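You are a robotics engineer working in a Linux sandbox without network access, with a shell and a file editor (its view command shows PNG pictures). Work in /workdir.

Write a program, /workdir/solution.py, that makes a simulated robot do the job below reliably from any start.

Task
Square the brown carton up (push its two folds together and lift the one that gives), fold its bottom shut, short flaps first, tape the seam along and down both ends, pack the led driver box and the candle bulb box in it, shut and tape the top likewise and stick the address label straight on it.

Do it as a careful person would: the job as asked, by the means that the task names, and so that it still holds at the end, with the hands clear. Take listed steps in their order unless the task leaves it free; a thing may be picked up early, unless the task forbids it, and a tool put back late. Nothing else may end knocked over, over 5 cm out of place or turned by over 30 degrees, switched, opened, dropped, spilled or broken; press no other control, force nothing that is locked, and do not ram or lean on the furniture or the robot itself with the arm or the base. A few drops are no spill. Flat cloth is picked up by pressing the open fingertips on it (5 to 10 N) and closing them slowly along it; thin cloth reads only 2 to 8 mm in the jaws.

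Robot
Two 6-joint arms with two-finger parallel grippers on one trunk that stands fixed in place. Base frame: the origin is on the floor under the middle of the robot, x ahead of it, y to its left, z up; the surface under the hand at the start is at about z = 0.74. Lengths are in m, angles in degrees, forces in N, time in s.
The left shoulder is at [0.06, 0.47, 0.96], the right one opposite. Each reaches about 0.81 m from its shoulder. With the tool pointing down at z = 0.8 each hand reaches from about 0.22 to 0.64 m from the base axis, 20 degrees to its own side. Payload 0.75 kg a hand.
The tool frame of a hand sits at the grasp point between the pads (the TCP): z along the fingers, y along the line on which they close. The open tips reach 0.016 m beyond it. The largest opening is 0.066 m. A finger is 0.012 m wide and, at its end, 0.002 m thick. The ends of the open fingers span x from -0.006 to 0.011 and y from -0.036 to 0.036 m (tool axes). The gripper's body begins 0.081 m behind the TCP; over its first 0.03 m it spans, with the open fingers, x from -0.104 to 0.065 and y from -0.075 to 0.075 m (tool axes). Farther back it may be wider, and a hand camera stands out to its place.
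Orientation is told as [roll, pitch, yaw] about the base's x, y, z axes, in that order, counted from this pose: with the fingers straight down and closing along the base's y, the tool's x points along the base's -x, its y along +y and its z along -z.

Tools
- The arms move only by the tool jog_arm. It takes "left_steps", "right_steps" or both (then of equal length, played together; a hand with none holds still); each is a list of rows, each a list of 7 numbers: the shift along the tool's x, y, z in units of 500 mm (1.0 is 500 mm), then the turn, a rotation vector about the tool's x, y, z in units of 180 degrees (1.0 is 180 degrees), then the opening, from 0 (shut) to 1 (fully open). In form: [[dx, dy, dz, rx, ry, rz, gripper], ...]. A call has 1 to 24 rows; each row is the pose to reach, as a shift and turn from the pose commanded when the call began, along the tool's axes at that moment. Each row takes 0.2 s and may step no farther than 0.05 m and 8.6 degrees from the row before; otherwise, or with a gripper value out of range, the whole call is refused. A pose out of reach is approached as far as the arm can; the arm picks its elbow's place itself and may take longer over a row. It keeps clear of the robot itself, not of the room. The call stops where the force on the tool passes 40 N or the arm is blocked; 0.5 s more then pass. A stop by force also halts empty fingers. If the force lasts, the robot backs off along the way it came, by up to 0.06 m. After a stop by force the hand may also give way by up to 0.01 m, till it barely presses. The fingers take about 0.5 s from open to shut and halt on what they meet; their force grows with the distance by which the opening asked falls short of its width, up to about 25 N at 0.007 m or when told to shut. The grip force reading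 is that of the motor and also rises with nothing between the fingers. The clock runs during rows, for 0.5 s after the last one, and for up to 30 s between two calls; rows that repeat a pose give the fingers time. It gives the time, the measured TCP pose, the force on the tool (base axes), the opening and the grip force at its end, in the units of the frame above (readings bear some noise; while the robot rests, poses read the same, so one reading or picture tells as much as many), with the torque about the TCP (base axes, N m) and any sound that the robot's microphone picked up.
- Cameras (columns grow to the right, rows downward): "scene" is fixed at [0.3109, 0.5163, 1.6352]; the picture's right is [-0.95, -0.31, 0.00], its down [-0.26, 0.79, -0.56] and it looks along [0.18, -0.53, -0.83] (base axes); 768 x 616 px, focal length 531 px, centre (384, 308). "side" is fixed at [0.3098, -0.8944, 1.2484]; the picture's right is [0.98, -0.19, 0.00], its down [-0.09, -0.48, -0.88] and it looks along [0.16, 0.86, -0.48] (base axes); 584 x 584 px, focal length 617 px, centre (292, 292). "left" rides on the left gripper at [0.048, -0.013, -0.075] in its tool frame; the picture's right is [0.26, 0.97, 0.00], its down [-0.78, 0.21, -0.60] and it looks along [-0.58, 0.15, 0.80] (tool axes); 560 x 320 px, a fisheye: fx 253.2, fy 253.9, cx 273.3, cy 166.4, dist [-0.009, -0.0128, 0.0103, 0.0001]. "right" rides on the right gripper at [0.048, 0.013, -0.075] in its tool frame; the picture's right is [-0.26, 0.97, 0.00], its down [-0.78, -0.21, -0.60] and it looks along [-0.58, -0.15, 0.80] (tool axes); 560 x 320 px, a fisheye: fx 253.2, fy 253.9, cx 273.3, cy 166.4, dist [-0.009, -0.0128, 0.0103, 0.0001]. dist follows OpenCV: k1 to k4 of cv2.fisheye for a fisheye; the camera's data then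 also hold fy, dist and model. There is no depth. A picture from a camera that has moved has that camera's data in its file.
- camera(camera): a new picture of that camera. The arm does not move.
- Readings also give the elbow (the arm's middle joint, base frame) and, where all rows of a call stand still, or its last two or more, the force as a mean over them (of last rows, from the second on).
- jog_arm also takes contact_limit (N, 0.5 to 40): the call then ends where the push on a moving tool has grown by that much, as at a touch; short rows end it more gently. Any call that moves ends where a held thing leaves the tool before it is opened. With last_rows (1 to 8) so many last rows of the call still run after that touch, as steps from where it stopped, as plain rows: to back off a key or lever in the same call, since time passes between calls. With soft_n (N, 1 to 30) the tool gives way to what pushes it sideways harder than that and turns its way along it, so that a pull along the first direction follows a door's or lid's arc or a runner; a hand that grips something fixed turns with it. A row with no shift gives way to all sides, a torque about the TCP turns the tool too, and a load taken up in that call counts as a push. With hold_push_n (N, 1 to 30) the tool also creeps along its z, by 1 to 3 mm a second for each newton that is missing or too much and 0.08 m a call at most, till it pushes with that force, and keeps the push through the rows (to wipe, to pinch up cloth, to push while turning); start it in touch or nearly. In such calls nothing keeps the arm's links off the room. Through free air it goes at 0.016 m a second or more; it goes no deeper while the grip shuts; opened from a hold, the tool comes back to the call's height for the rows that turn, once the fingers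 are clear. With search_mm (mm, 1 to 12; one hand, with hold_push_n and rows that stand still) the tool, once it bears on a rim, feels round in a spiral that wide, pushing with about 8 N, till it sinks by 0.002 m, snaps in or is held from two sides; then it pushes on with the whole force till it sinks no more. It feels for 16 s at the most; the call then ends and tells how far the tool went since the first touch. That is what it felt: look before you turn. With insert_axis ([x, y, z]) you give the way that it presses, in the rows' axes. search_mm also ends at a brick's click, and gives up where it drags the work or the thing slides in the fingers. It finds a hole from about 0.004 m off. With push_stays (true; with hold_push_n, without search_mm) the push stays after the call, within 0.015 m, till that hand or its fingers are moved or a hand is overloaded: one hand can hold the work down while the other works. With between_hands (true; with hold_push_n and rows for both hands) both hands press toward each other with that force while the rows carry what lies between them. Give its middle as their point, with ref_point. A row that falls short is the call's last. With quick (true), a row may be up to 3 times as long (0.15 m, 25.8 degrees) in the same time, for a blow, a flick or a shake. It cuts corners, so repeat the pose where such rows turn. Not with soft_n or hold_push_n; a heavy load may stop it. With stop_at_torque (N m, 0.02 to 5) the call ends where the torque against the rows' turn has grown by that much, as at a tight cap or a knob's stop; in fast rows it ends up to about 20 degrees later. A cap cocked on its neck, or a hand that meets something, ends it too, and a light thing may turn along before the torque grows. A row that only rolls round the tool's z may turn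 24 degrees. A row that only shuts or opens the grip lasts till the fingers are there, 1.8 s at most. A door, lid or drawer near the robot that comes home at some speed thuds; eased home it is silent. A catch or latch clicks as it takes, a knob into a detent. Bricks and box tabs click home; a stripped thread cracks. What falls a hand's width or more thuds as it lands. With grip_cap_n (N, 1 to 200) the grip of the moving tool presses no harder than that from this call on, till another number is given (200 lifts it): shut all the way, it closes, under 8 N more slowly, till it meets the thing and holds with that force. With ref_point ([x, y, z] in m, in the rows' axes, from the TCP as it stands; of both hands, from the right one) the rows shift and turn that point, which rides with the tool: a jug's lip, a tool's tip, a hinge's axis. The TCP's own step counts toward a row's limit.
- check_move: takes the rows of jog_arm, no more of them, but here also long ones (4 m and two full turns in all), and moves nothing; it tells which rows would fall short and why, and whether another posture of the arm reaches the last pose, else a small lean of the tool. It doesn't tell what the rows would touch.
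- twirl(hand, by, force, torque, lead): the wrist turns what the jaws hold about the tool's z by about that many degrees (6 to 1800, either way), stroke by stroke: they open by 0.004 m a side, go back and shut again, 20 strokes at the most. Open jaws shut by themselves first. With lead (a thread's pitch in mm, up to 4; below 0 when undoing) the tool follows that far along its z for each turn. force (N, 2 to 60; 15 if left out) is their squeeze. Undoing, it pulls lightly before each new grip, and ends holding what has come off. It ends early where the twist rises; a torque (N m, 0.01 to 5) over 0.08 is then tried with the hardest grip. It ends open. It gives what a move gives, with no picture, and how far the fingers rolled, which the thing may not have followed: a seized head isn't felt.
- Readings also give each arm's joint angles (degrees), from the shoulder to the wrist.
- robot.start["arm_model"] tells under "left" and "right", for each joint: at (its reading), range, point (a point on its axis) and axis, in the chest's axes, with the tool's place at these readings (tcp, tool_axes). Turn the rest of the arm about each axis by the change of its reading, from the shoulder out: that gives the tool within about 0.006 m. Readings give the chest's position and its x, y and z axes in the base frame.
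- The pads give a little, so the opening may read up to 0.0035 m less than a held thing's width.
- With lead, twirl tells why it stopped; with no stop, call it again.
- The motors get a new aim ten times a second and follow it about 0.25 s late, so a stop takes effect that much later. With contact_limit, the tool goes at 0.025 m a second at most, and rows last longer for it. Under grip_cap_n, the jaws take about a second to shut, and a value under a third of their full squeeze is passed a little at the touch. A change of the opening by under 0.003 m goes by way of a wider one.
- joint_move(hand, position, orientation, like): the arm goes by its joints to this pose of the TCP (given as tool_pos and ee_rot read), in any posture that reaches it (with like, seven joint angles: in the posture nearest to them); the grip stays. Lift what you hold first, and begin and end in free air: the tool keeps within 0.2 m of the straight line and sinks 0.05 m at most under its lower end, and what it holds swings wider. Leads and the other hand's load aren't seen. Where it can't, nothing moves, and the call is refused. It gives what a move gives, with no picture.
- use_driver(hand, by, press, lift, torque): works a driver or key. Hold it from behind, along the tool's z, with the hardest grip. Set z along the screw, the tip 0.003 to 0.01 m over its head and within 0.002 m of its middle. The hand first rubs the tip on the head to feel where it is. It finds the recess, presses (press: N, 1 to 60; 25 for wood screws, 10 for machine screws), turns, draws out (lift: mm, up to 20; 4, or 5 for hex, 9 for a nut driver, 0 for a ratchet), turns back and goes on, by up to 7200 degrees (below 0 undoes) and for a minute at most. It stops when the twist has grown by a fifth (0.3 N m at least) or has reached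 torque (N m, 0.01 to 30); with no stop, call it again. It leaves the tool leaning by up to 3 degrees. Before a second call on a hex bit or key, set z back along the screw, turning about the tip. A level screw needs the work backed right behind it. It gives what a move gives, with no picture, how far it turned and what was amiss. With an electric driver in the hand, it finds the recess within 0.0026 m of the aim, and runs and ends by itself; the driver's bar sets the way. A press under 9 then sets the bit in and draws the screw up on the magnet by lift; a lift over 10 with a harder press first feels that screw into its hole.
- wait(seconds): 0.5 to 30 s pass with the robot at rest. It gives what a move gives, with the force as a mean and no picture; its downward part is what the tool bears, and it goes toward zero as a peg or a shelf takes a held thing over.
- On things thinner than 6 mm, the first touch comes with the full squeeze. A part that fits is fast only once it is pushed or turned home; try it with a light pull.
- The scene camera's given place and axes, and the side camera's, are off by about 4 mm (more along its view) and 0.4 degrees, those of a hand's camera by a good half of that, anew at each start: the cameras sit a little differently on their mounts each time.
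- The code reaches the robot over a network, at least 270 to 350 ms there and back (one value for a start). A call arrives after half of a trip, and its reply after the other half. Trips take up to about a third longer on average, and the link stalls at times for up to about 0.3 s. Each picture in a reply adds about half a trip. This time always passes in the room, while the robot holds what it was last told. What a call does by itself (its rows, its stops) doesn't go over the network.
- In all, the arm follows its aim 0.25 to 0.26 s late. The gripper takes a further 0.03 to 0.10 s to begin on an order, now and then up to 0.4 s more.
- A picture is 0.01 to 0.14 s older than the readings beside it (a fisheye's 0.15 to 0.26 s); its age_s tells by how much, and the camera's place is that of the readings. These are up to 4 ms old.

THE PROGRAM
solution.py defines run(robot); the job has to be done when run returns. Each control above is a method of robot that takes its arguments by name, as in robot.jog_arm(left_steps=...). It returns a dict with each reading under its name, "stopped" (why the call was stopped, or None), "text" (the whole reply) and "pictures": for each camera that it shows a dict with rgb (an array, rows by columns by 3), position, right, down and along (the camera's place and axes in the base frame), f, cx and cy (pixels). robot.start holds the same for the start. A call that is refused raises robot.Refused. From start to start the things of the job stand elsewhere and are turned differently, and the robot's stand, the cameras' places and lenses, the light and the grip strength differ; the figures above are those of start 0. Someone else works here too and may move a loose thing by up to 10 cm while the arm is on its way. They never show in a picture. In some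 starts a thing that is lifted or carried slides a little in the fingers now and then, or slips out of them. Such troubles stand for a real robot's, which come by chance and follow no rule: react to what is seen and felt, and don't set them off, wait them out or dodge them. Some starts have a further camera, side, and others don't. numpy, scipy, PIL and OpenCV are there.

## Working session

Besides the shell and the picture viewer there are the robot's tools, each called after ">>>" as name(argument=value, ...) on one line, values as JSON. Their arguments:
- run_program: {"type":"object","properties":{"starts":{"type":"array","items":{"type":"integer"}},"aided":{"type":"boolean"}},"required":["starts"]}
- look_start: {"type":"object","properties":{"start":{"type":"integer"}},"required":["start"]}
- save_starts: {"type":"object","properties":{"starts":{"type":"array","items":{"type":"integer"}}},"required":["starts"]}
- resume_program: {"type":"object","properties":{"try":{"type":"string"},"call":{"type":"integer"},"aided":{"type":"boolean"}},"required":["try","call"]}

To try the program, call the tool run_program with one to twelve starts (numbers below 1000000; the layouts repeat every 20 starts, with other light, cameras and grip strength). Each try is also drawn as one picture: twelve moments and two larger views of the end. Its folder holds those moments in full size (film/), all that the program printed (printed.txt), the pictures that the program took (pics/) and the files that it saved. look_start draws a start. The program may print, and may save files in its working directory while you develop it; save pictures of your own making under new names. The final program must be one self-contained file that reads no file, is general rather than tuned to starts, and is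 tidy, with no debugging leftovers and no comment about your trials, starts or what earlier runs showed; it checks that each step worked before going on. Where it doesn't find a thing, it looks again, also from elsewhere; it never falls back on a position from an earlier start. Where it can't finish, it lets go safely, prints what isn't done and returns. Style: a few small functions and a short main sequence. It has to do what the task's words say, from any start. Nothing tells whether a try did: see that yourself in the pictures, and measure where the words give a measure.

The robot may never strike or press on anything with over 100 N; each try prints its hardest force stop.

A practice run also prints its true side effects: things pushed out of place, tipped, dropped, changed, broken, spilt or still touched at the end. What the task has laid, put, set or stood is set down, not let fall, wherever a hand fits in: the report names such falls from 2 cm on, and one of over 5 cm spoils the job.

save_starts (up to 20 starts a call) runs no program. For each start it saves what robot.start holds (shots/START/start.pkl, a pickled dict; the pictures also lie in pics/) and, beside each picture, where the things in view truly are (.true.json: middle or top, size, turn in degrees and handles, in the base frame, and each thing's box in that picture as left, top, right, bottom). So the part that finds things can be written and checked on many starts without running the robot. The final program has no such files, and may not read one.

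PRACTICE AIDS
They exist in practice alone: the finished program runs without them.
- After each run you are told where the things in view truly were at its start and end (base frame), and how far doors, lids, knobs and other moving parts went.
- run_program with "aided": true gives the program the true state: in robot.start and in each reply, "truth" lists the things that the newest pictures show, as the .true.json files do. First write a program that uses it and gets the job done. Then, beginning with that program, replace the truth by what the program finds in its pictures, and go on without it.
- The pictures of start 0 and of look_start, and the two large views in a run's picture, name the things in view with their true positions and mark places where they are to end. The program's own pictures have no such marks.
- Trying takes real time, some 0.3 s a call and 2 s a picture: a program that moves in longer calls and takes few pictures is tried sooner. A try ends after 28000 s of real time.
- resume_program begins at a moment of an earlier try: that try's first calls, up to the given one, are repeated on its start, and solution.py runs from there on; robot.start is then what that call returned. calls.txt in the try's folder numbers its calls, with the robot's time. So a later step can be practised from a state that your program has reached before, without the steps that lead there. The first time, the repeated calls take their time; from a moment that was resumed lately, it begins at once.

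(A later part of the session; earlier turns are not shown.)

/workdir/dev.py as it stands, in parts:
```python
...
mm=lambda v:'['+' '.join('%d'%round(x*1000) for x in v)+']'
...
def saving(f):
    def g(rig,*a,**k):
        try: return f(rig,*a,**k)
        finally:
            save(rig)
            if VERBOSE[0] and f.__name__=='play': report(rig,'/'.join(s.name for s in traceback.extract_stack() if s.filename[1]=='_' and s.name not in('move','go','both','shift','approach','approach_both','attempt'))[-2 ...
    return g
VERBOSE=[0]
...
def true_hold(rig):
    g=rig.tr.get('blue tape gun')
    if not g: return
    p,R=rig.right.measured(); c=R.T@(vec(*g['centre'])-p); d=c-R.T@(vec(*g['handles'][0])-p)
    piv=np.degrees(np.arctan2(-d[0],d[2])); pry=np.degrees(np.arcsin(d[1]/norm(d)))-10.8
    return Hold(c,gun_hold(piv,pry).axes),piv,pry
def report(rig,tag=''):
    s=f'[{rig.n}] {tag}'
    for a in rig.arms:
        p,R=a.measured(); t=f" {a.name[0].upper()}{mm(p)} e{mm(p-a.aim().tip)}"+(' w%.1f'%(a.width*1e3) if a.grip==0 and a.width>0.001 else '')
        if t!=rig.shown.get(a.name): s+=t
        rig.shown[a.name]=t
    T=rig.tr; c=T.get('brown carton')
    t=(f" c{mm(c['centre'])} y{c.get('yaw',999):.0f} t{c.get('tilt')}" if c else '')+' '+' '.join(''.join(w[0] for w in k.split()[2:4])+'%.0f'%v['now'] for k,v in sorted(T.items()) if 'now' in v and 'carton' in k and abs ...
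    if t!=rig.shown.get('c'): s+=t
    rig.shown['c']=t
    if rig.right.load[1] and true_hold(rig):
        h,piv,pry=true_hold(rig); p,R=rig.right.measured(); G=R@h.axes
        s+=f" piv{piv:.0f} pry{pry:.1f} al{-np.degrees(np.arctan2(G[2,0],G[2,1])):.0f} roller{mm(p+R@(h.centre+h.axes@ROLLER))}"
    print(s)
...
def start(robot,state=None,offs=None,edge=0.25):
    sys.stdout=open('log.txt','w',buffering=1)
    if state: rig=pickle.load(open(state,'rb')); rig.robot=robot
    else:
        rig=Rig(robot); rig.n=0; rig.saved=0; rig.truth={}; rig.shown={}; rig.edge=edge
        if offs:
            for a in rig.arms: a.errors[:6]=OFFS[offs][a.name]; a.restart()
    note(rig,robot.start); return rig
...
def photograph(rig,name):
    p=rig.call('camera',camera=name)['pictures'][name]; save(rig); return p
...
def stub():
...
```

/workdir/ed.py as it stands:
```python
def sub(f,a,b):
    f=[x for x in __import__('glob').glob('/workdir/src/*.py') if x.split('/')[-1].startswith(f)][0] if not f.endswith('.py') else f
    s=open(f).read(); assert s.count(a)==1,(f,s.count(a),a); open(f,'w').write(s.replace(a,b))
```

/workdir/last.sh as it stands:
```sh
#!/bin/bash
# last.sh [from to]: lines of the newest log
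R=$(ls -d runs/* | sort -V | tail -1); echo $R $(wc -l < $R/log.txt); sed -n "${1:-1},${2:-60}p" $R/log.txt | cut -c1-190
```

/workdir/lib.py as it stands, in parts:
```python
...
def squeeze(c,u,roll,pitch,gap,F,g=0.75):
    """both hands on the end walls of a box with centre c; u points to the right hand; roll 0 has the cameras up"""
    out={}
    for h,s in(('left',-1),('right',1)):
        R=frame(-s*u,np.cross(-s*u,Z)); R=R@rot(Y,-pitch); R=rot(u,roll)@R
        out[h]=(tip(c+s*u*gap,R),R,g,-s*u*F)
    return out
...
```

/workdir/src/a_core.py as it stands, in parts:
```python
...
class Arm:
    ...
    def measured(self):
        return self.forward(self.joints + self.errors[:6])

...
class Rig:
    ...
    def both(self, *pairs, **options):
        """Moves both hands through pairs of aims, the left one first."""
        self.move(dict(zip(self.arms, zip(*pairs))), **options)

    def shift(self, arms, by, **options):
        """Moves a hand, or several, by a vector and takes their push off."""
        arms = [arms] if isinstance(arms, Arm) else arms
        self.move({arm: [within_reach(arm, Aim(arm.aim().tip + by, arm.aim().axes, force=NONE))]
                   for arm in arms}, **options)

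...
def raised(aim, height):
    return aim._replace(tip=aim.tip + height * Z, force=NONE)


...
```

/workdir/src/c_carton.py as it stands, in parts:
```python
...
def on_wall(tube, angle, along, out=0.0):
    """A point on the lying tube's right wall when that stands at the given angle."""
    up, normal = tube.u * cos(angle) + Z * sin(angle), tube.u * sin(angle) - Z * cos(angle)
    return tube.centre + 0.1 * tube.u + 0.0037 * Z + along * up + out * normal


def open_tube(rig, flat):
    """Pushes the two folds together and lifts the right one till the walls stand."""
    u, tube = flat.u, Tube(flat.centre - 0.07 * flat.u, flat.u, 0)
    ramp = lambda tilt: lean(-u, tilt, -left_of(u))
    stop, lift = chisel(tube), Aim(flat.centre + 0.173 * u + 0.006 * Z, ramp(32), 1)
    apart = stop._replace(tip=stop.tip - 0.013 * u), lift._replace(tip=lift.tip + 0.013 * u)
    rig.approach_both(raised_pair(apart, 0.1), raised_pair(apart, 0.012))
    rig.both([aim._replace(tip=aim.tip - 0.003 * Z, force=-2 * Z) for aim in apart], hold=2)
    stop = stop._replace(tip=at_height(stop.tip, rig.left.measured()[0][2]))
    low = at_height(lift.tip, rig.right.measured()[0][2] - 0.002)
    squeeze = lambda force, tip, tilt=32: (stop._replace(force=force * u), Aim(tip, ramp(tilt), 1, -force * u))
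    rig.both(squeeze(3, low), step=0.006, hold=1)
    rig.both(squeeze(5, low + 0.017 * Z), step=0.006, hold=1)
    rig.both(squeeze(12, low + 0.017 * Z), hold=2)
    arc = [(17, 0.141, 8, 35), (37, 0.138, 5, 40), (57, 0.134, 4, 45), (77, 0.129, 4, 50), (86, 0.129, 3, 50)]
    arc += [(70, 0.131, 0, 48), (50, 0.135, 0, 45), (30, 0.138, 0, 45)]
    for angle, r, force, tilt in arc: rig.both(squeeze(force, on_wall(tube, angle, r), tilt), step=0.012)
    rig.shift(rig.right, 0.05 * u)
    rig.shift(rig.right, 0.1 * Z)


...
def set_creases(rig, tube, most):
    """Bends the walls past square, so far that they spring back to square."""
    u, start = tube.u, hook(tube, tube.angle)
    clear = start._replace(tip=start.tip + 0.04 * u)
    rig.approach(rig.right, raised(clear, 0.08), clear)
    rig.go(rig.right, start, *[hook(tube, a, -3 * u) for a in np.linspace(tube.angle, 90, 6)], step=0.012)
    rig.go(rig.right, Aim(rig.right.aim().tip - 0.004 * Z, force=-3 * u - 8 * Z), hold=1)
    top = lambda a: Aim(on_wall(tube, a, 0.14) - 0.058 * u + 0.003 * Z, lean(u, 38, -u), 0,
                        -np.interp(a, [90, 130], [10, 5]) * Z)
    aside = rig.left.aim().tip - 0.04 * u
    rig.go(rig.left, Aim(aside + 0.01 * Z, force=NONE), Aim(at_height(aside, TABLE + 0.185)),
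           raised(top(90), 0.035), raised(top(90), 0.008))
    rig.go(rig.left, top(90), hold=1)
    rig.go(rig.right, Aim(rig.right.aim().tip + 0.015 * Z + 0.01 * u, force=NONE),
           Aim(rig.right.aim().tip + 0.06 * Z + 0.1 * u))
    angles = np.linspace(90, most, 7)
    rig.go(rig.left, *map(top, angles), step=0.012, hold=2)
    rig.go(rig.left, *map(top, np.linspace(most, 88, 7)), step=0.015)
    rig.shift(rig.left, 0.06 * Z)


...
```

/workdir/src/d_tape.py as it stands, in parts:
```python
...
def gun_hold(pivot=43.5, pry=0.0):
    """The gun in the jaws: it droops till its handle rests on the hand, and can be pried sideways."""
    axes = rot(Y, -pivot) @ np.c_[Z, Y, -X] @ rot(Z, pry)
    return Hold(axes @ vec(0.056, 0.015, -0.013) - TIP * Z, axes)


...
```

```bash
cd /workdir && ./last.sh 8 100 | sed 's/^\(\[[0-9]*\]\) [a-z_/]*\/\([a-z_]*\) /\1 \2 /'
```

```text
runs/054_start10 85
[33] open_tube L[389 218 745] e[5 -1 4] R[367 -124 763] e[1 1 3] c[384 117 742] y-93 t0 lw9
[34] open_tube L[390 220 744] e[5 1 3] R[369 -117 785] e[3 -1 0] c[384 118 744] y-93 t1 lw16
[35] open_tube L[391 221 744] e[7 2 3] R[374 -92 832] e[6 0 5] c[385 118 742] y-93 t0 lw40
[36] open_tube L[391 219 744] e[7 0 3] R[373 -51 868] e[3 4 12] c[384 116 742] y-94 t0 lw63
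[37] open_tube R[377 -6 884] e[5 4 14] c[384 116 743] y-94 t1 lw83
[38] open_tube L[390 220 743] e[6 1 2] R[378 13 886] e[4 4 14] c[384 116 743] y-94 t1 lw91
[39] open_tube L[391 220 743] e[6 1 1] R[376 -27 878] e[5 -1 11] c[383 116 742] y-94 t0 lw74
[40] open_tube R[374 -72 854] e[5 -3 7] c[384 116 742] y-94 t0 lw53
[41] open_tube L[391 221 743] e[7 2 1] R[370 -103 815] e[2 -2 2] c[385 119 742] y-94 t0 lw32
[42] open_tube L[390 219 743] e[6 0 1] R[365 -152 813] e[0 -1 0] c[384 116 742] y-94 t0 lw31
[43] open_tube L[391 218 743] e[6 0 1] R[367 -152 916] e[3 -1 3]
[45] swing L[390 219 742] e[6 0 1] R[345 -39 975] e[2 0 1]
[47] look tube [384 116 740] -94 31.0
[48] swing L[391 218 743] e[7 -1 1] R[367 -130 897] e[0 0 1]
[49] set_creases R[369 -129 819] e[2 1 3]
[50] set_creases L[392 220 742] e[8 2 1] R[376 26 884] e[-1 4 5] c[385 117 745] y-94 t1 lw90
[51] set_creases R[377 25 879] e[0 3 4] c[385 117 742] y-94 t0 lw91
[52] set_creases L[380 75 895] e[-1 1 0] R[377 25 880] e[0 3 4] c[385 117 742] y-94 t0 lw90
[53] set_creases L[379 75 889] e[-2 1 2] R[378 24 879] e[0 2 3]
[54] set_creases L[379 71 890] e[-2 -3 3] R[370 -79 935] e[-1 -1 -1] c[385 117 742] y-94 t0 lw88
[55] set_creases L[387 169 848] e[-1 -1 -1] R[369 -79 934] e[-1 -1 -1] c[387 112 742] y-94 t0 lw135
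[56] set_creases L[382 78 872] e[1 9 -14] R[368 -80 935] e[-2 -2 -1] c[384 57 742] y-94 t0 lw118
[57] set_creases L[381 70 947] e[0 1 0] c[383 55 742] y-94 t0 lw82
[58] swing L[342 210 974] e[0 0 0] R[342 -101 973] e[1 -1 -1]
[61] look tube [383 55 740] -94 82.0
[62] swing L[392 180 934] e[0 0 1] R[373 -90 934] e[0 0 1]
[63] stand_up L[393 180 813] e[1 1 0] R[373 -91 813] e[0 -1 0]
[64] stand_up L[398 156 816] e[8 8 3] R[381 -63 819] e[6 -4 6] c[393 58 742] y-94 t0 lw82
[65] stand_up L[367 126 895] e[2 2 0] R[366 -84 899] e[1 0 4] c[293 22 895] y-92 t90 lw92
[66] stand_up L[369 125 863] e[4 1 2] R[369 -85 866] e[4 -1 5] c[295 20 862] y-92 t90 lw92
[67] stand_up L[366 150 864] e[1 0 3] R[365 -111 862] e[0 -1 1] c[291 22 861] y-91 t90 lw90
[68] stand_up L[364 201 992] e[-1 1 1] R[365 -159 992] e[0 1 1]
[69] swing L[321 176 1043] e[-1 1 -3] R[320 -135 1044] e[-1 -1 -1]
[72] look carton [363 20 912] -91 0.0 [ 0. -0.] [0. 0.]
[73] swing L[368 191 1013] e[0 1 -1] R[361 -150 1013] e[-1 -1 -1]
[74] push_shorts L[366 191 944] e[-2 1 0] R[360 -149 943] e[-1 0 0]
[75] push_shorts L[366 117 910] e[1 4 0] R[364 -73 911] e[2 -1 1] c[294 24 861] y-91 t90 bt3 lb90 lw89 rb86
[76] push_shorts L[364 123 889] e[-1 3 0] R[361 -79 891] e[0 1 2] c[292 24 861] y-91 t90 fb-8 lb127 lw88 rb119
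[77] fold_bottom_shorts L[367 122 891] e[2 2 2] w5.1 R[365 -81 891] e[4 -1 1] w5.1 c[292 24 862] y-92 t90 fb-4 lb172 lw91 rb172
[78] fold_bottom_shorts L[260 34 890] e[-3 -1 1] w5.1 R[439 -66 890] e[2 -1 1] w5.1 c[312 -78 861] y-30 t90 fb-5 lb172 lw90 rb172
[79] fold_bottom_shorts L[261 35 889] e[-3 0 0] R[437 -66 888] e[1 -1 -1] c[310 -81 861] y-30 t90 lb125 lw89 rb123
[80] fold_bottom_shorts L[255 38 920] e[-2 -1 1] R[444 -70 922] e[0 -1 2] c[309 -80 861] y-30 t90 lb103 lw88 rb103
[81] fold_bottom_shorts L[253 38 1001] e[-3 -1 -4] R[444 -71 1005] e[0 -2 0]
[83] swing L[305 137 1044] e[-1 1 -1] R[306 -175 1043] e[0 -1 -2]
[86] look carton [347 -19 912] -31 -2.0 [103. 103.] [ 0. -2.]
[88] swing L[396 65 1027] e[1 2 1] R[299 -100 1027] e[1 1 1]
[89] fold_bottom_longs L[396 65 966] e[1 2 0] R[295 -103 962] e[-4 -2 -4]
[90] fold_bottom_longs L[356 -6 917] e[2 0 -1] R[339 -34 920] e[0 -2 1] c[315 -75 861] y-31 t90 bb90 bt3 fb91 lb103 lw87 rb103
[91] fold_bottom_longs L[395 64 1028] e[0 1 1] R[298 -102 1024] e[-1 -2 -3] c[312 -80 861] y-31 t90 bb46 fb46 lb103 lw87 rb103
[93] swing L[311 135 1043] e[0 1 -2] R[310 -175 1044] e[-1 0 -1]
[96] look carton [352 -20 912] -31 -3.0 [103. 103.] [46. 46.]
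[99] swing L[307 8 1010] e[0 1 0] R[308 -176 1044] e[-3 0 -1]
[100] hold_seam L[305 8 965] e[-2 1 1]
[101] hold_seam L[301 9 916] e[-6 2 -3] c[312 -81 861] y-31 t90 bb91 fb91 ft3 lb103 lw87 rb103
[102] swing L[301 9 917] e[-6 2 -3] R[582 -473 952] e[-1 1 0]
[103] look gun [660 -474 769] -3
[104] swing L[301 9 916] e[-6 2 -4] R[582 -489 878] e[-2 -1 -3]
[105] take_gun L[302 10 916] e[-5 3 -4] R[583 -488 800] e[-1 0 0] c[312 -81 861] y-31 t90 bb91 fb91 lb103 lw87 rb103
[106] take_gun L[302 9 916] e[-5 2 -3] R[611 -491 760] e[2 -1 3]
[107] take_gun L[302 9 917] e[-5 2 -2] R[611 -491 761] e[2 -2 4] w21.8
  STOPPED 108 jog_arm stopped in row 12 (right hand): the held thing left the tool; the commanded pose is now the measured one
[108] take_gun R[593 -490 914] e[0 0 0] c[312 -81 861] y-31 t90 bb90 fb90 ft3 lb103 lw87 rb103 piv59 pry18.5 al-169 roller[768 -534 769]
Traceback (most recent call last):
  File "solution.py", line 5, in run
    exec(open('/workdir/exp.py').read(),globals()); main(robot)
                                                    ~~~~^^^^^^^
  File "<string>", line 3, in main
  File "d_tape.py", line 127, in tape_seam
  File "d_tape.py", line 48, in take_gun
  File "a_core.py", line 279, in go
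  File "a_core.py", line 276, in move
  File "/workdir/dev.py", line 30, in g
    try: return f(rig,*a,**k)
                ~^^^^^^^^^^^^
  File "a_core.py", line 263, in play
  File "a_core.py", line 251, in send
prog.Trouble: stopped in row 12 (right hand): the held thing left the tool; the commanded pose is now the measured one
```

```bash
cd /workdir && python3 - <<'E'
from ed import sub
sub('c',"    for angle, r, force, tilt in arc: rig.both(squeeze(force, on_wall(tube, angle, r), tilt), step=0.012)","    rig.both(*[squeeze(force, on_wall(tube, angle, r), tilt) for angle, r, force, tilt in arc], step=0.012)")
sub('c',"""    rig.go(rig.left, *map(top, np.linspace(most, 88, 7)), step=0.015)
    rig.shift(rig.left, 0.06 * Z)""","""    rig.go(rig.left, *[raised(top(a), 0.004) for a in np.linspace(most, 100, 4)], step=0.015)
    rig.shift(rig.left, 0.06 * Z)""")
sub('dev.py',"if f.__name__=='play'","if f.__name__=='play'") if 0 else 0
sub('dev.py',"report(rig,'/'.join(s.name for s in traceback.extract_stack() if s.filename[1]=='_' and s.name not in('move','go','both','shift','approach','approach_both','attempt'))[-22:])","report(rig,([s.name for s in traceback.extract_stack() if s.filename[1]=='_' and s.name not in('move','go','both','shift','approach','approach_both','attempt')]or[''])[-1][:11])")
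sub('dev.py',"    p,R=rig.right.measured(); c=R.T@","    p,R=rig.right.measured(); rig.gc=vec(*g['centre']); c=R.T@")
sub('dev.py','''roller{mm(p+R@(h.centre+h.axes@ROLLER))}"''','''roller{mm(p+R@(h.centre+h.axes@ROLLER))} tip{mm(-h.axes.T@h.centre)}"''')
E
cat > exp.py <<'E'
def main(robot):
    stub(); rig=start(robot,'/workdir/runs/054_start10/state_107.pkl'); VERBOSE[0]=1
    arm=rig.right; hold=gun_hold(); arm.contact, arm.load = hold.centre + hold.axes @ ROLLER, (hold.centre + 0.03 * hold.axes[:, 0], 1.5)
    print(rig.last['right_gripper_force'])
    for i in range(8):
        rig.shift(arm,0.02*Z); photograph(rig,'side'); print(rig.last['right_gripper_force'],rig.last['right_ft_force'])
E
```

```text
(no output)
```

>>> resume_program(try="054_start10", call=107, aided=true)

```text
start 10: the program ran to its end; ended at 256 s after 16 calls; force stops 0; side effects: order back bottom is still touched; order front bottom is still touched; order gun is still touched; picture: runs/055_start10/film.png
truly, at the start (base frame, m): brown carton middle [0.378, 0.083, 0.742], turned 9.0 degrees; led driver box middle [0.314, -0.302, 0.76], turned 55.0 degrees; brown carton inside top [0.385, 0.039, 0.813], turned 9.0 degrees; candle bulb box middle [0.453, -0.313, 0.76], turned 69.0 degrees; address label middle [0.622, -0.304, 0.815], turned -84.0 degrees; brown carton left bottom flap middle [0.362, -0.003, 0.748], turned to 0.0 degrees (shut 90.0, open 0.0); brown carton left wall middle [0.348, 0.078, 0.748], turned to 2.0 degrees (shut 90.0, open 0.0); brown carton front bottom flap middle [0.392, -0.002, 0.742], turned to 0.0 degrees (shut 90.0, open 0.0); brown carton left top flap middle [0.335, 0.16, 0.748], turned to 0.0 degrees (shut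 90.0, open 0.0); brown carton front top flap middle [0.364, 0.168, 0.742], turned to 0.0 degrees (shut 90.0, open 0.0); label feeder middle [0.648, -0.301, 0.777], turned -84.0 degrees; brown carton back wall middle [0.516, 0.106, 0.751], turned to 178.0 degrees (shut 90.0, open 0.0); brown carton back bottom flap middle [0.53, 0.021, 0.751], turned to 0.0 degrees (shut 90.0, open 0.0); brown carton back top flap middle [0.502, 0.191, 0.751], turned to 0.0 degrees (shut 90.0, open 0.0); brown carton right bottom flap middle [0.559, 0.03, 0.744], turned to -0.0 degrees (shut 90.0, open 0.0); brown carton right top flap middle [0.532, 0.192, 0.744], turned to -0.0 degrees (shut 90.0, open 0.0)
truly, at the end (base frame, m): brown carton middle [0.312, -0.081, 0.861], turned -31.0 degrees; led driver box middle [0.314, -0.302, 0.76], turned 55.0 degrees; brown carton inside top [0.349, -0.019, 0.906], turned -31.0 degrees; candle bulb box middle [0.453, -0.313, 0.76], turned 69.0 degrees; address label middle [0.622, -0.304, 0.815], turned -84.0 degrees; brown carton left bottom flap middle [0.294, 0.012, 0.9], turned to 102.8 degrees (shut 90.0, open 0.0); brown carton left wall middle [0.265, 0.032, 0.861], turned to 87.1 degrees (shut 90.0, open 0.0); brown carton front bottom flap middle [0.33, -0.05, 0.912], turned to 90.7 degrees (shut 90.0, open 0.0); brown carton back bottom flap middle [0.373, 0.008, 0.912], turned to 90.7 degrees (shut 90.0, open 0.0); blue tape gun middle [0.653, -0.472, 0.905], turned -3.0 degrees; brown carton back wall middle [0.392, 0.038, 0.861], turned to 92.9 degrees (shut 90.0, open 0.0); brown carton right bottom flap middle [0.41, -0.055, 0.9], turned to 102.8 degrees (shut 90.0, open 0.0); brown carton left top flap middle [0.265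, 0.032, 0.779], turned to 0.0 degrees (shut 90.0, open 0.0); brown carton right wall middle [0.439, -0.074, 0.861], turned to 87.1 degrees (shut 90.0, open 0.0); brown carton back top flap middle [0.392, 0.039, 0.775], turned to -0.6 degrees (shut 90.0, open 0.0); brown carton front top flap middle [0.313, -0.079, 0.775], turned to 2.6 degrees (shut 90.0, open 0.0)
truly, parts that move: brown carton left bottom flap turns from 90 (shut) to 0 (open) degrees: 0 at the start, 0 to 172 on the way, 102.8 at the end; brown carton left wall turns from 90 (shut) to 0 (open) degrees: 2 at the start, 2 to 135 on the way, 87.1 at the end; brown carton front bottom flap turns from 90 (shut) to 0 (open) degrees: 0 at the start, -7.9 to 90.7 on the way, 90.7 at the end; brown carton left top flap turns from 90 (shut) to 0 (open) degrees: 0 at the start, 0 to 0 on the way, 0 at the end; brown carton front top flap turns from 90 (shut) to 0 (open) degrees: 0 at the start, -1.6 to 3 on the way, 2.6 at the end; brown carton back wall turns from 90 (shut) to 0 (open) degrees: 178 at the start, 45 to 178 on the way, 92.9 at the end; brown carton back bottom flap turns from 90 (shut) to 0 (open) degrees: 0 at the start, 0 to 90.7 on the way, 90.7 at the end; brown carton back top flap turns from 90 (shut) to 0 (open) degrees: 0 at the start, -0.9 to 2.7 on the way, -0.6 at the end
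```

```bash
cd /workdir && cat src/a_core.py
```

```text
"""Squares up a flat carton, tapes its bottom, packs two boxes, tapes its top and labels it.

Lengths are in m, angles in degrees, forces in N. A hand's place is the point between its
fingertips; its axes are the columns of a matrix, z along the fingers and y across the jaws.
"""
from collections import namedtuple
from itertools import product

import cv2
import numpy as np
from scipy.ndimage import gaussian_filter1d, map_coordinates
from scipy.optimize import least_squares
from scipy.spatial.transform import Rotation

X, Y, Z = np.eye(3)
NONE = np.zeros(3)
TABLE = 0.74


class Trouble(Exception):
    """A step did not work out."""


# ---------------------------------------------------------------- geometry

def vec(*values):
    return np.array(values, float)


def norm(v):
    return float(np.linalg.norm(v))


def unit(v):
    return v / norm(v)


def sin(deg):
    return np.sin(np.radians(deg))


def cos(deg):
    return np.cos(np.radians(deg))


def wrap(deg, period=360):
    return (deg + period / 2) % period - period / 2


def heading(deg):
    return vec(cos(deg), sin(deg), 0)


def yaw_of(v):
    return np.degrees(np.arctan2(v[1], v[0]))


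def left_of(v):
    return vec(-v[1], v[0], 0)


def at_height(p, z):
    return vec(p[0], p[1], z)


def rot(axis, deg=1.0):
    """Rotation about a unit axis, or by a rotation vector in degrees."""
    return cv2.Rodrigues(np.radians(axis * deg))[0]


def turn_between(a, b):
    """Rotation vector, in degrees, that takes axes a to axes b."""
    return Rotation.from_matrix(b @ a.T).as_rotvec(degrees=True)


def frame(z, y):
    z = unit(z)
    y = unit(y - z * (y @ z))
    return np.c_[np.cross(y, z), y, z]


def lean(toward, deg, y):
    """Hand axes with the fingers pointing down, tipped by deg toward a level direction."""
    return frame(toward * sin(deg) - Z * cos(deg), y)


def facing(toward, pitch):
    """Hand axes with the camera up and the fingers pitched below a level direction."""
    return lean(toward, 90 - pitch, -left_of(toward))


# ---------------------------------------------------------------- arms

UPPER_ARM, FOREARM, HAND, TIP = vec(0.05955, 0, 0.3), 0.3, 0.2157, 0.016
FLANGE = np.array([[0, 0, 1], [0, 1, 0], [-1, 0, 0]], float)
DOWN = np.diag([-1.0, 1, -1])
LOW, HIGH = vec(-175, -104, 2, -175, -105, -175), vec(175, 70, 178, 175, 126, 175)
STIFFNESS = vec(80, 200, 200, 44, 54, 13.6)
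REACH = 0.575

# Where a hand is to go; a field left out stays as it was. force is what the hand is to exert.
Aim = namedtuple("Aim", "tip axes grip force", defaults=(None,) * 4)


class Arm:
    """One arm: its kinematics, its calibration and what it was last told."""

    def __init__(self, name, reply):
        self.name = name
        self.side = 1 if name == "left" else -1
        self.shoulder = vec(0.06, 0.47 * self.side, 0.96)
        self.errors = np.zeros(12)    # of the six joint readings and of the camera's mount
        self.contact = NONE           # where it pushes, in hand axes from the tip
        self.load = NONE, 0.0         # where a carried weight acts, and how much it is
        self.grip = 1.0
        self.read(reply)
        self.restart()

    def read(self, reply):
        angles = Rotation.from_euler("xyz", reply[self.name + "_ee_rot"], degrees=True)
        axes = angles.as_matrix() @ DOWN
        self.reading = vec(*reply[self.name + "_tool_pos"]) + TIP * axes[:, 2], axes
        self.joints = np.delete(vec(*reply[self.name + "_joint angles"]), 2)
        self.width = reply[self.name + "_grip_width"]

    def restart(self):
        """Takes the pose that the arm has now as the one that it was told."""
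        self.sent, self.planned = self.reading, self.joints + self.errors[:6]
        self.trend, self.force, self.adrift = np.zeros(6), NONE, True

    def measured(self):
        return self.forward(self.joints + self.errors[:6])

    def aim(self):
        return Aim(*self.forward(self.planned), self.grip, self.force)

    def forward(self, q):
        axes = rot(Z, -self.side * q[0]) @ rot(Y, q[1])
        elbow = self.shoulder + axes @ UPPER_ARM
        axes = axes @ rot(Y, q[2] - 90)
        wrist = elbow + FOREARM * axes[:, 0]
        axes = axes @ rot(X, -self.side * q[3]) @ rot(Y, q[4]) @ rot(X, -self.side * q[5])
        return wrist + HAND * axes[:, 0], axes @ FLANGE

    def stretch(self, tip, axes):
        return norm(tip - HAND * axes[:, 2] - self.shoulder)

    def postures(self, tip, axes):
        """The joint angles for a pose, with the wrist bent either way."""
        wrist = tip - HAND * axes[:, 2] - self.shoulder
        a, d, out = norm(UPPER_ARM), norm(wrist), norm(wrist[:2])
        if d > a + FOREARM - 0.004:
            raise Trouble(f"the {self.name} hand cannot reach there")
        upper = np.arctan2(wrist[2], out) + np.arccos((a * a + d * d - FOREARM ** 2) / (2 * a * d))
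        fore = np.degrees(np.arctan2(wrist[2] - a * np.sin(upper), out - a * np.cos(upper)))
        q1 = np.degrees(np.arctan2(UPPER_ARM[2], UPPER_ARM[0]) - upper)
        rest = (rot(Z, yaw_of(wrist)) @ rot(Y, -fore)).T @ axes @ FLANGE.T
        q3, q4, q5 = Rotation.from_matrix(rest).as_euler("XYX", degrees=True)
        q = vec(yaw_of(wrist), q1, 90 - fore - q1, q3, q4, q5) * [-self.side, 1, 1, -self.side, 1, -self.side]
        return q, wrap(q * [1, 1, 1, 1, -1, 1] + [0, 0, 0, 180, 0, 180])

    def inverse(self, tip, axes, near):
        options = [near + wrap(q - near) for q in self.postures(tip, axes)]
        return min(options, key=lambda q: np.abs(q - near).sum())

    def posture_for(self, aims):
        """Joint angles for the first aim from which the arm can go on through all the others."""
        def cost(first):
            track = [first]
            for aim in complete(self.aim(), aims):
                track.append(self.inverse(aim.tip, aim.axes, track[-1]))
            margin = min((np.array(track) - LOW).min(), (HIGH - np.array(track)).min())
            return 100 * max(12 - margin, 0) + 0.3 * np.abs(first - self.planned).sum() + 100 * (first[4] < -10)
        return min(self.postures(*aims[0][:2]), key=cost)

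    def deflection(self, q, point, force):
        """How far the soft joints give way when a point of the hand exerts a force."""
        def work(q):
            tip, axes = self.forward(q)
            return force @ (tip + axes @ point)
        if not force.any():
            return np.zeros(6)
        torque = [(work(q + 0.01 * e) - work(q)) / np.radians(0.01) for e in np.eye(6)]
        return np.degrees(torque / STIFFNESS)

    def motor_pose(self, q, force):
        """The pose to ask for so that the arm gets to q despite sag, friction and the force."""
        self.trend = np.clip(self.trend + (q - self.planned) / 0.15, -1, 1)
        self.planned, self.force = q, force
        upper, fore = norm(UPPER_ARM) * cos(78.8 - q[1]), FOREARM * cos(q[1] + q[2] - 90)
        sag = vec(0, 0.25 + 3.4 * upper + 0.9 * fore, 0.48, 0, -0.06, 0)
        friction = vec(0.17, 0.25 + 1.4 * upper + fore, 0.58, 0.25, 0.3, 0.24)
        give = self.deflection(q, self.contact, force) + self.deflection(q, self.load[0], self.load[1] * Z)
        return self.forward(q - self.errors[:6] - sag + friction * self.trend + give)


def complete(start, aims):
    """The aims with the fields that they leave out filled in."""
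    filled = [start]
    for aim in aims:
        filled.append(Aim(*[old if new is None else new for old, new in zip(filled[-1], aim)]))
    return filled[1:]


def blend(a, b, t):
    """The pose a share t of the way from pose a to pose b."""
    return a[0] + t * (b[0] - a[0]), rot(turn_between(a[1], b[1]), t) @ a[1]


def rows_needed(a, b, step, turn):
    return max(norm(b[0] - a[0]) / step, norm(turn_between(a[1], b[1])) / turn)


class Rig:
    """The robot, and what has been learnt about it and its table."""

    def __init__(self, robot):
        self.robot = robot
        self.left, self.right = Arm("left", robot.start), Arm("right", robot.start)
        self.arms = self.left, self.right
        self.scene_error = np.zeros(6)
        self.edge = None
        self.heard = ""

    def call(self, name, **arguments):
        try:
            reply = getattr(self.robot, name)(**arguments)
        except self.robot.Refused as refusal:
            raise Trouble(f"{name} was refused: {refusal}")
        for arm in self.arms:
            if arm.name + "_ee_rot" in reply:
                arm.read(reply)
        self.heard += "".join(line for line in reply["text"].split("\n") if line.startswith("heard"))
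        return reply

    def send(self, rows):
        """Sends rows, each {arm: (tip, axes, grip)}, as shifts and turns from the last pose."""
        steps = {}
        for arm in rows[0]:
            start, base = arm.sent
            steps[arm.name + "_steps"] = [
                [*(base.T @ (tip - start - TIP * (axes - base)[:, 2]) / 0.5).tolist(),
                 *(base.T @ turn_between(base, axes) / 180).tolist(), float(grip)]
                for tip, axes, grip in (row[arm] for row in rows)]
        reply = self.call("jog_arm", **steps)
        short = "out of reach" in reply["text"]
        for arm, (tip, axes, grip) in rows[-1].items():
            arm.sent, arm.grip, arm.adrift = (tip, axes), grip, arm.adrift or short
            if reply["stopped"] or short and norm(arm.measured()[0] - arm.aim().tip) > 0.03:
                arm.restart()
                raise Trouble(reply["stopped"] or f"the {arm.name} hand fell short")

    def play(self, tracks):
        """Plays {arm: [(joint angles, grip, force), ...]}, the arms in step."""
        rows, last = [], {arm: arm.sent for arm in tracks}
        for points in zip(*tracks.values()):
            poses = {arm: arm.motor_pose(q, force) for arm, (q, _, force) in zip(tracks, points)}
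            n = 1 + int(max(rows_needed(last[arm], poses[arm], 0.046, 8.3) for arm in tracks))
            rows += [{arm: (*blend(last[arm], poses[arm], (i + 1) / n), point[1])
                      for arm, point in zip(tracks, points)} for i in range(n)]
            last = poses
        for i in range(0, len(rows), 24):
            self.send(rows[i:i + 24])

    def move(self, paths, step=0.03, turn=6, hold=0):
        """Moves the hands of {arm: [aims]} on straight lines, in step."""
        tracks = {arm: [(arm.planned, arm.grip, arm.force)] for arm in paths}
        paths = {arm: [arm.aim()] + complete(arm.aim(), aims) for arm, aims in paths.items()}
        for legs in zip(*[zip(aims, aims[1:]) for aims in paths.values()]):
            n = 1 + int(max(max(rows_needed(a, b, step, turn), norm(b.force - a.force) / 2.5) for a, b in legs))
            for (arm, (a, b)), t in product(zip(paths, legs), np.arange(1, n + 1) / n):
                q = arm.inverse(*blend(a, b, t), tracks[arm][-1][0])
                if (q < LOW - 1).any() or (q > HIGH + 1).any():
                    raise Trouble(f"the {arm.name} arm cannot take that pose")
                tracks[arm].append((q, b.grip, a.force + t * (b.force - a.force)))
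        self.play({arm: track[1:] + track[-1:] * hold for arm, track in tracks.items()})

    def go(self, arm, *aims, **options):
        self.move({arm: aims}, **options)

    def both(self, *pairs, **options):
        """Moves both hands through pairs of aims, the left one first."""
        self.move(dict(zip(self.arms, zip(*pairs))), **options)

    def shift(self, arms, by, **options):
        """Moves a hand, or several, by a vector and takes their push off."""
        arms = [arms] if isinstance(arms, Arm) else arms
        self.move({arm: [within_reach(arm, Aim(arm.aim().tip + by, arm.aim().axes, force=NONE))]
                   for arm in arms}, **options)

    def swing(self, paths):
        """Goes through free air to the first aim of each {arm: [aims]}, in a posture fit for the rest."""
        goals = {arm: arm.posture_for(aims) for arm, aims in paths.items()}
        n = 1 + int(max(np.max(np.abs(q - arm.planned) / [4, 4, 4, 7, 6, 8]) for arm, q in goals.items()))
        tracks = {arm: [] for arm in goals}
        for (arm, goal), t in product(goals.items(), np.arange(1, n + 1) / n):
            q, aim = arm.planned + t * (goal - arm.planned), paths[arm][0]
            tip, axes = arm.forward(q)
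            dip = (1 - t) * arm.aim().tip[2] + t * aim.tip[2] - tip[2]
            if dip > 0 and arm.stretch(tip + dip * Z, axes) < 0.6:
                q[:3] = arm.postures(tip + dip * Z, axes)[0][:3]
            tracks[arm].append((q, arm.grip if aim.grip is None else aim.grip, NONE))
        self.play(tracks)
        for arm in goals:
            if arm.adrift or np.abs(arm.joints + arm.errors[:6] - arm.planned).max() > 3:
                self.anchor(arm)

    def anchor(self, arm):
        """Brings an arm that has strayed to its planned posture."""
        tip, axes = arm.motor_pose(arm.planned, NONE)
        angles = Rotation.from_matrix(axes @ DOWN).as_euler("xyz", degrees=True)
        self.call("joint_move", hand=arm.name, position=(tip - TIP * axes[:, 2]).tolist(),
                  orientation=angles.tolist(), like=np.insert(arm.planned, 2, 0).tolist())
        arm.sent, arm.adrift = (tip, axes), False

    def approach(self, arm, *aims, then=(), **options):
        """Swings to the first aim and moves through the others; then will follow later."""
        self.swing({arm: (*aims, *then)})
        self.go(arm, *aims[1:], **options)

    def approach_both(self, *pairs, then=()):
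        self.swing(dict(zip(self.arms, zip(*pairs, *then))))
        self.both(*pairs[1:])


def raised(aim, height):
    return aim._replace(tip=aim.tip + height * Z, force=NONE)


def raised_pair(pair, height):
    return [raised(aim, height) for aim in pair]


def within_reach(arm, aim):
    """The aim, with the fingers tipped outward as far as the arm needs to reach it."""
    away = unit(at_height(aim.tip - arm.shoulder, 0))
    for deg in range(0, 60, 2):
        axes = rot(-left_of(away), deg) @ aim.axes
        if arm.stretch(aim.tip, axes) < REACH:
            break
    return aim._replace(axes=axes)


def reach_down(arm, points, y):
    """Hand axes that point as nearly down as the arm can at all the points."""
    far = max(points, key=lambda p: norm(p - arm.shoulder))
    return within_reach(arm, Aim(far, frame(-Z, y))).axes
```

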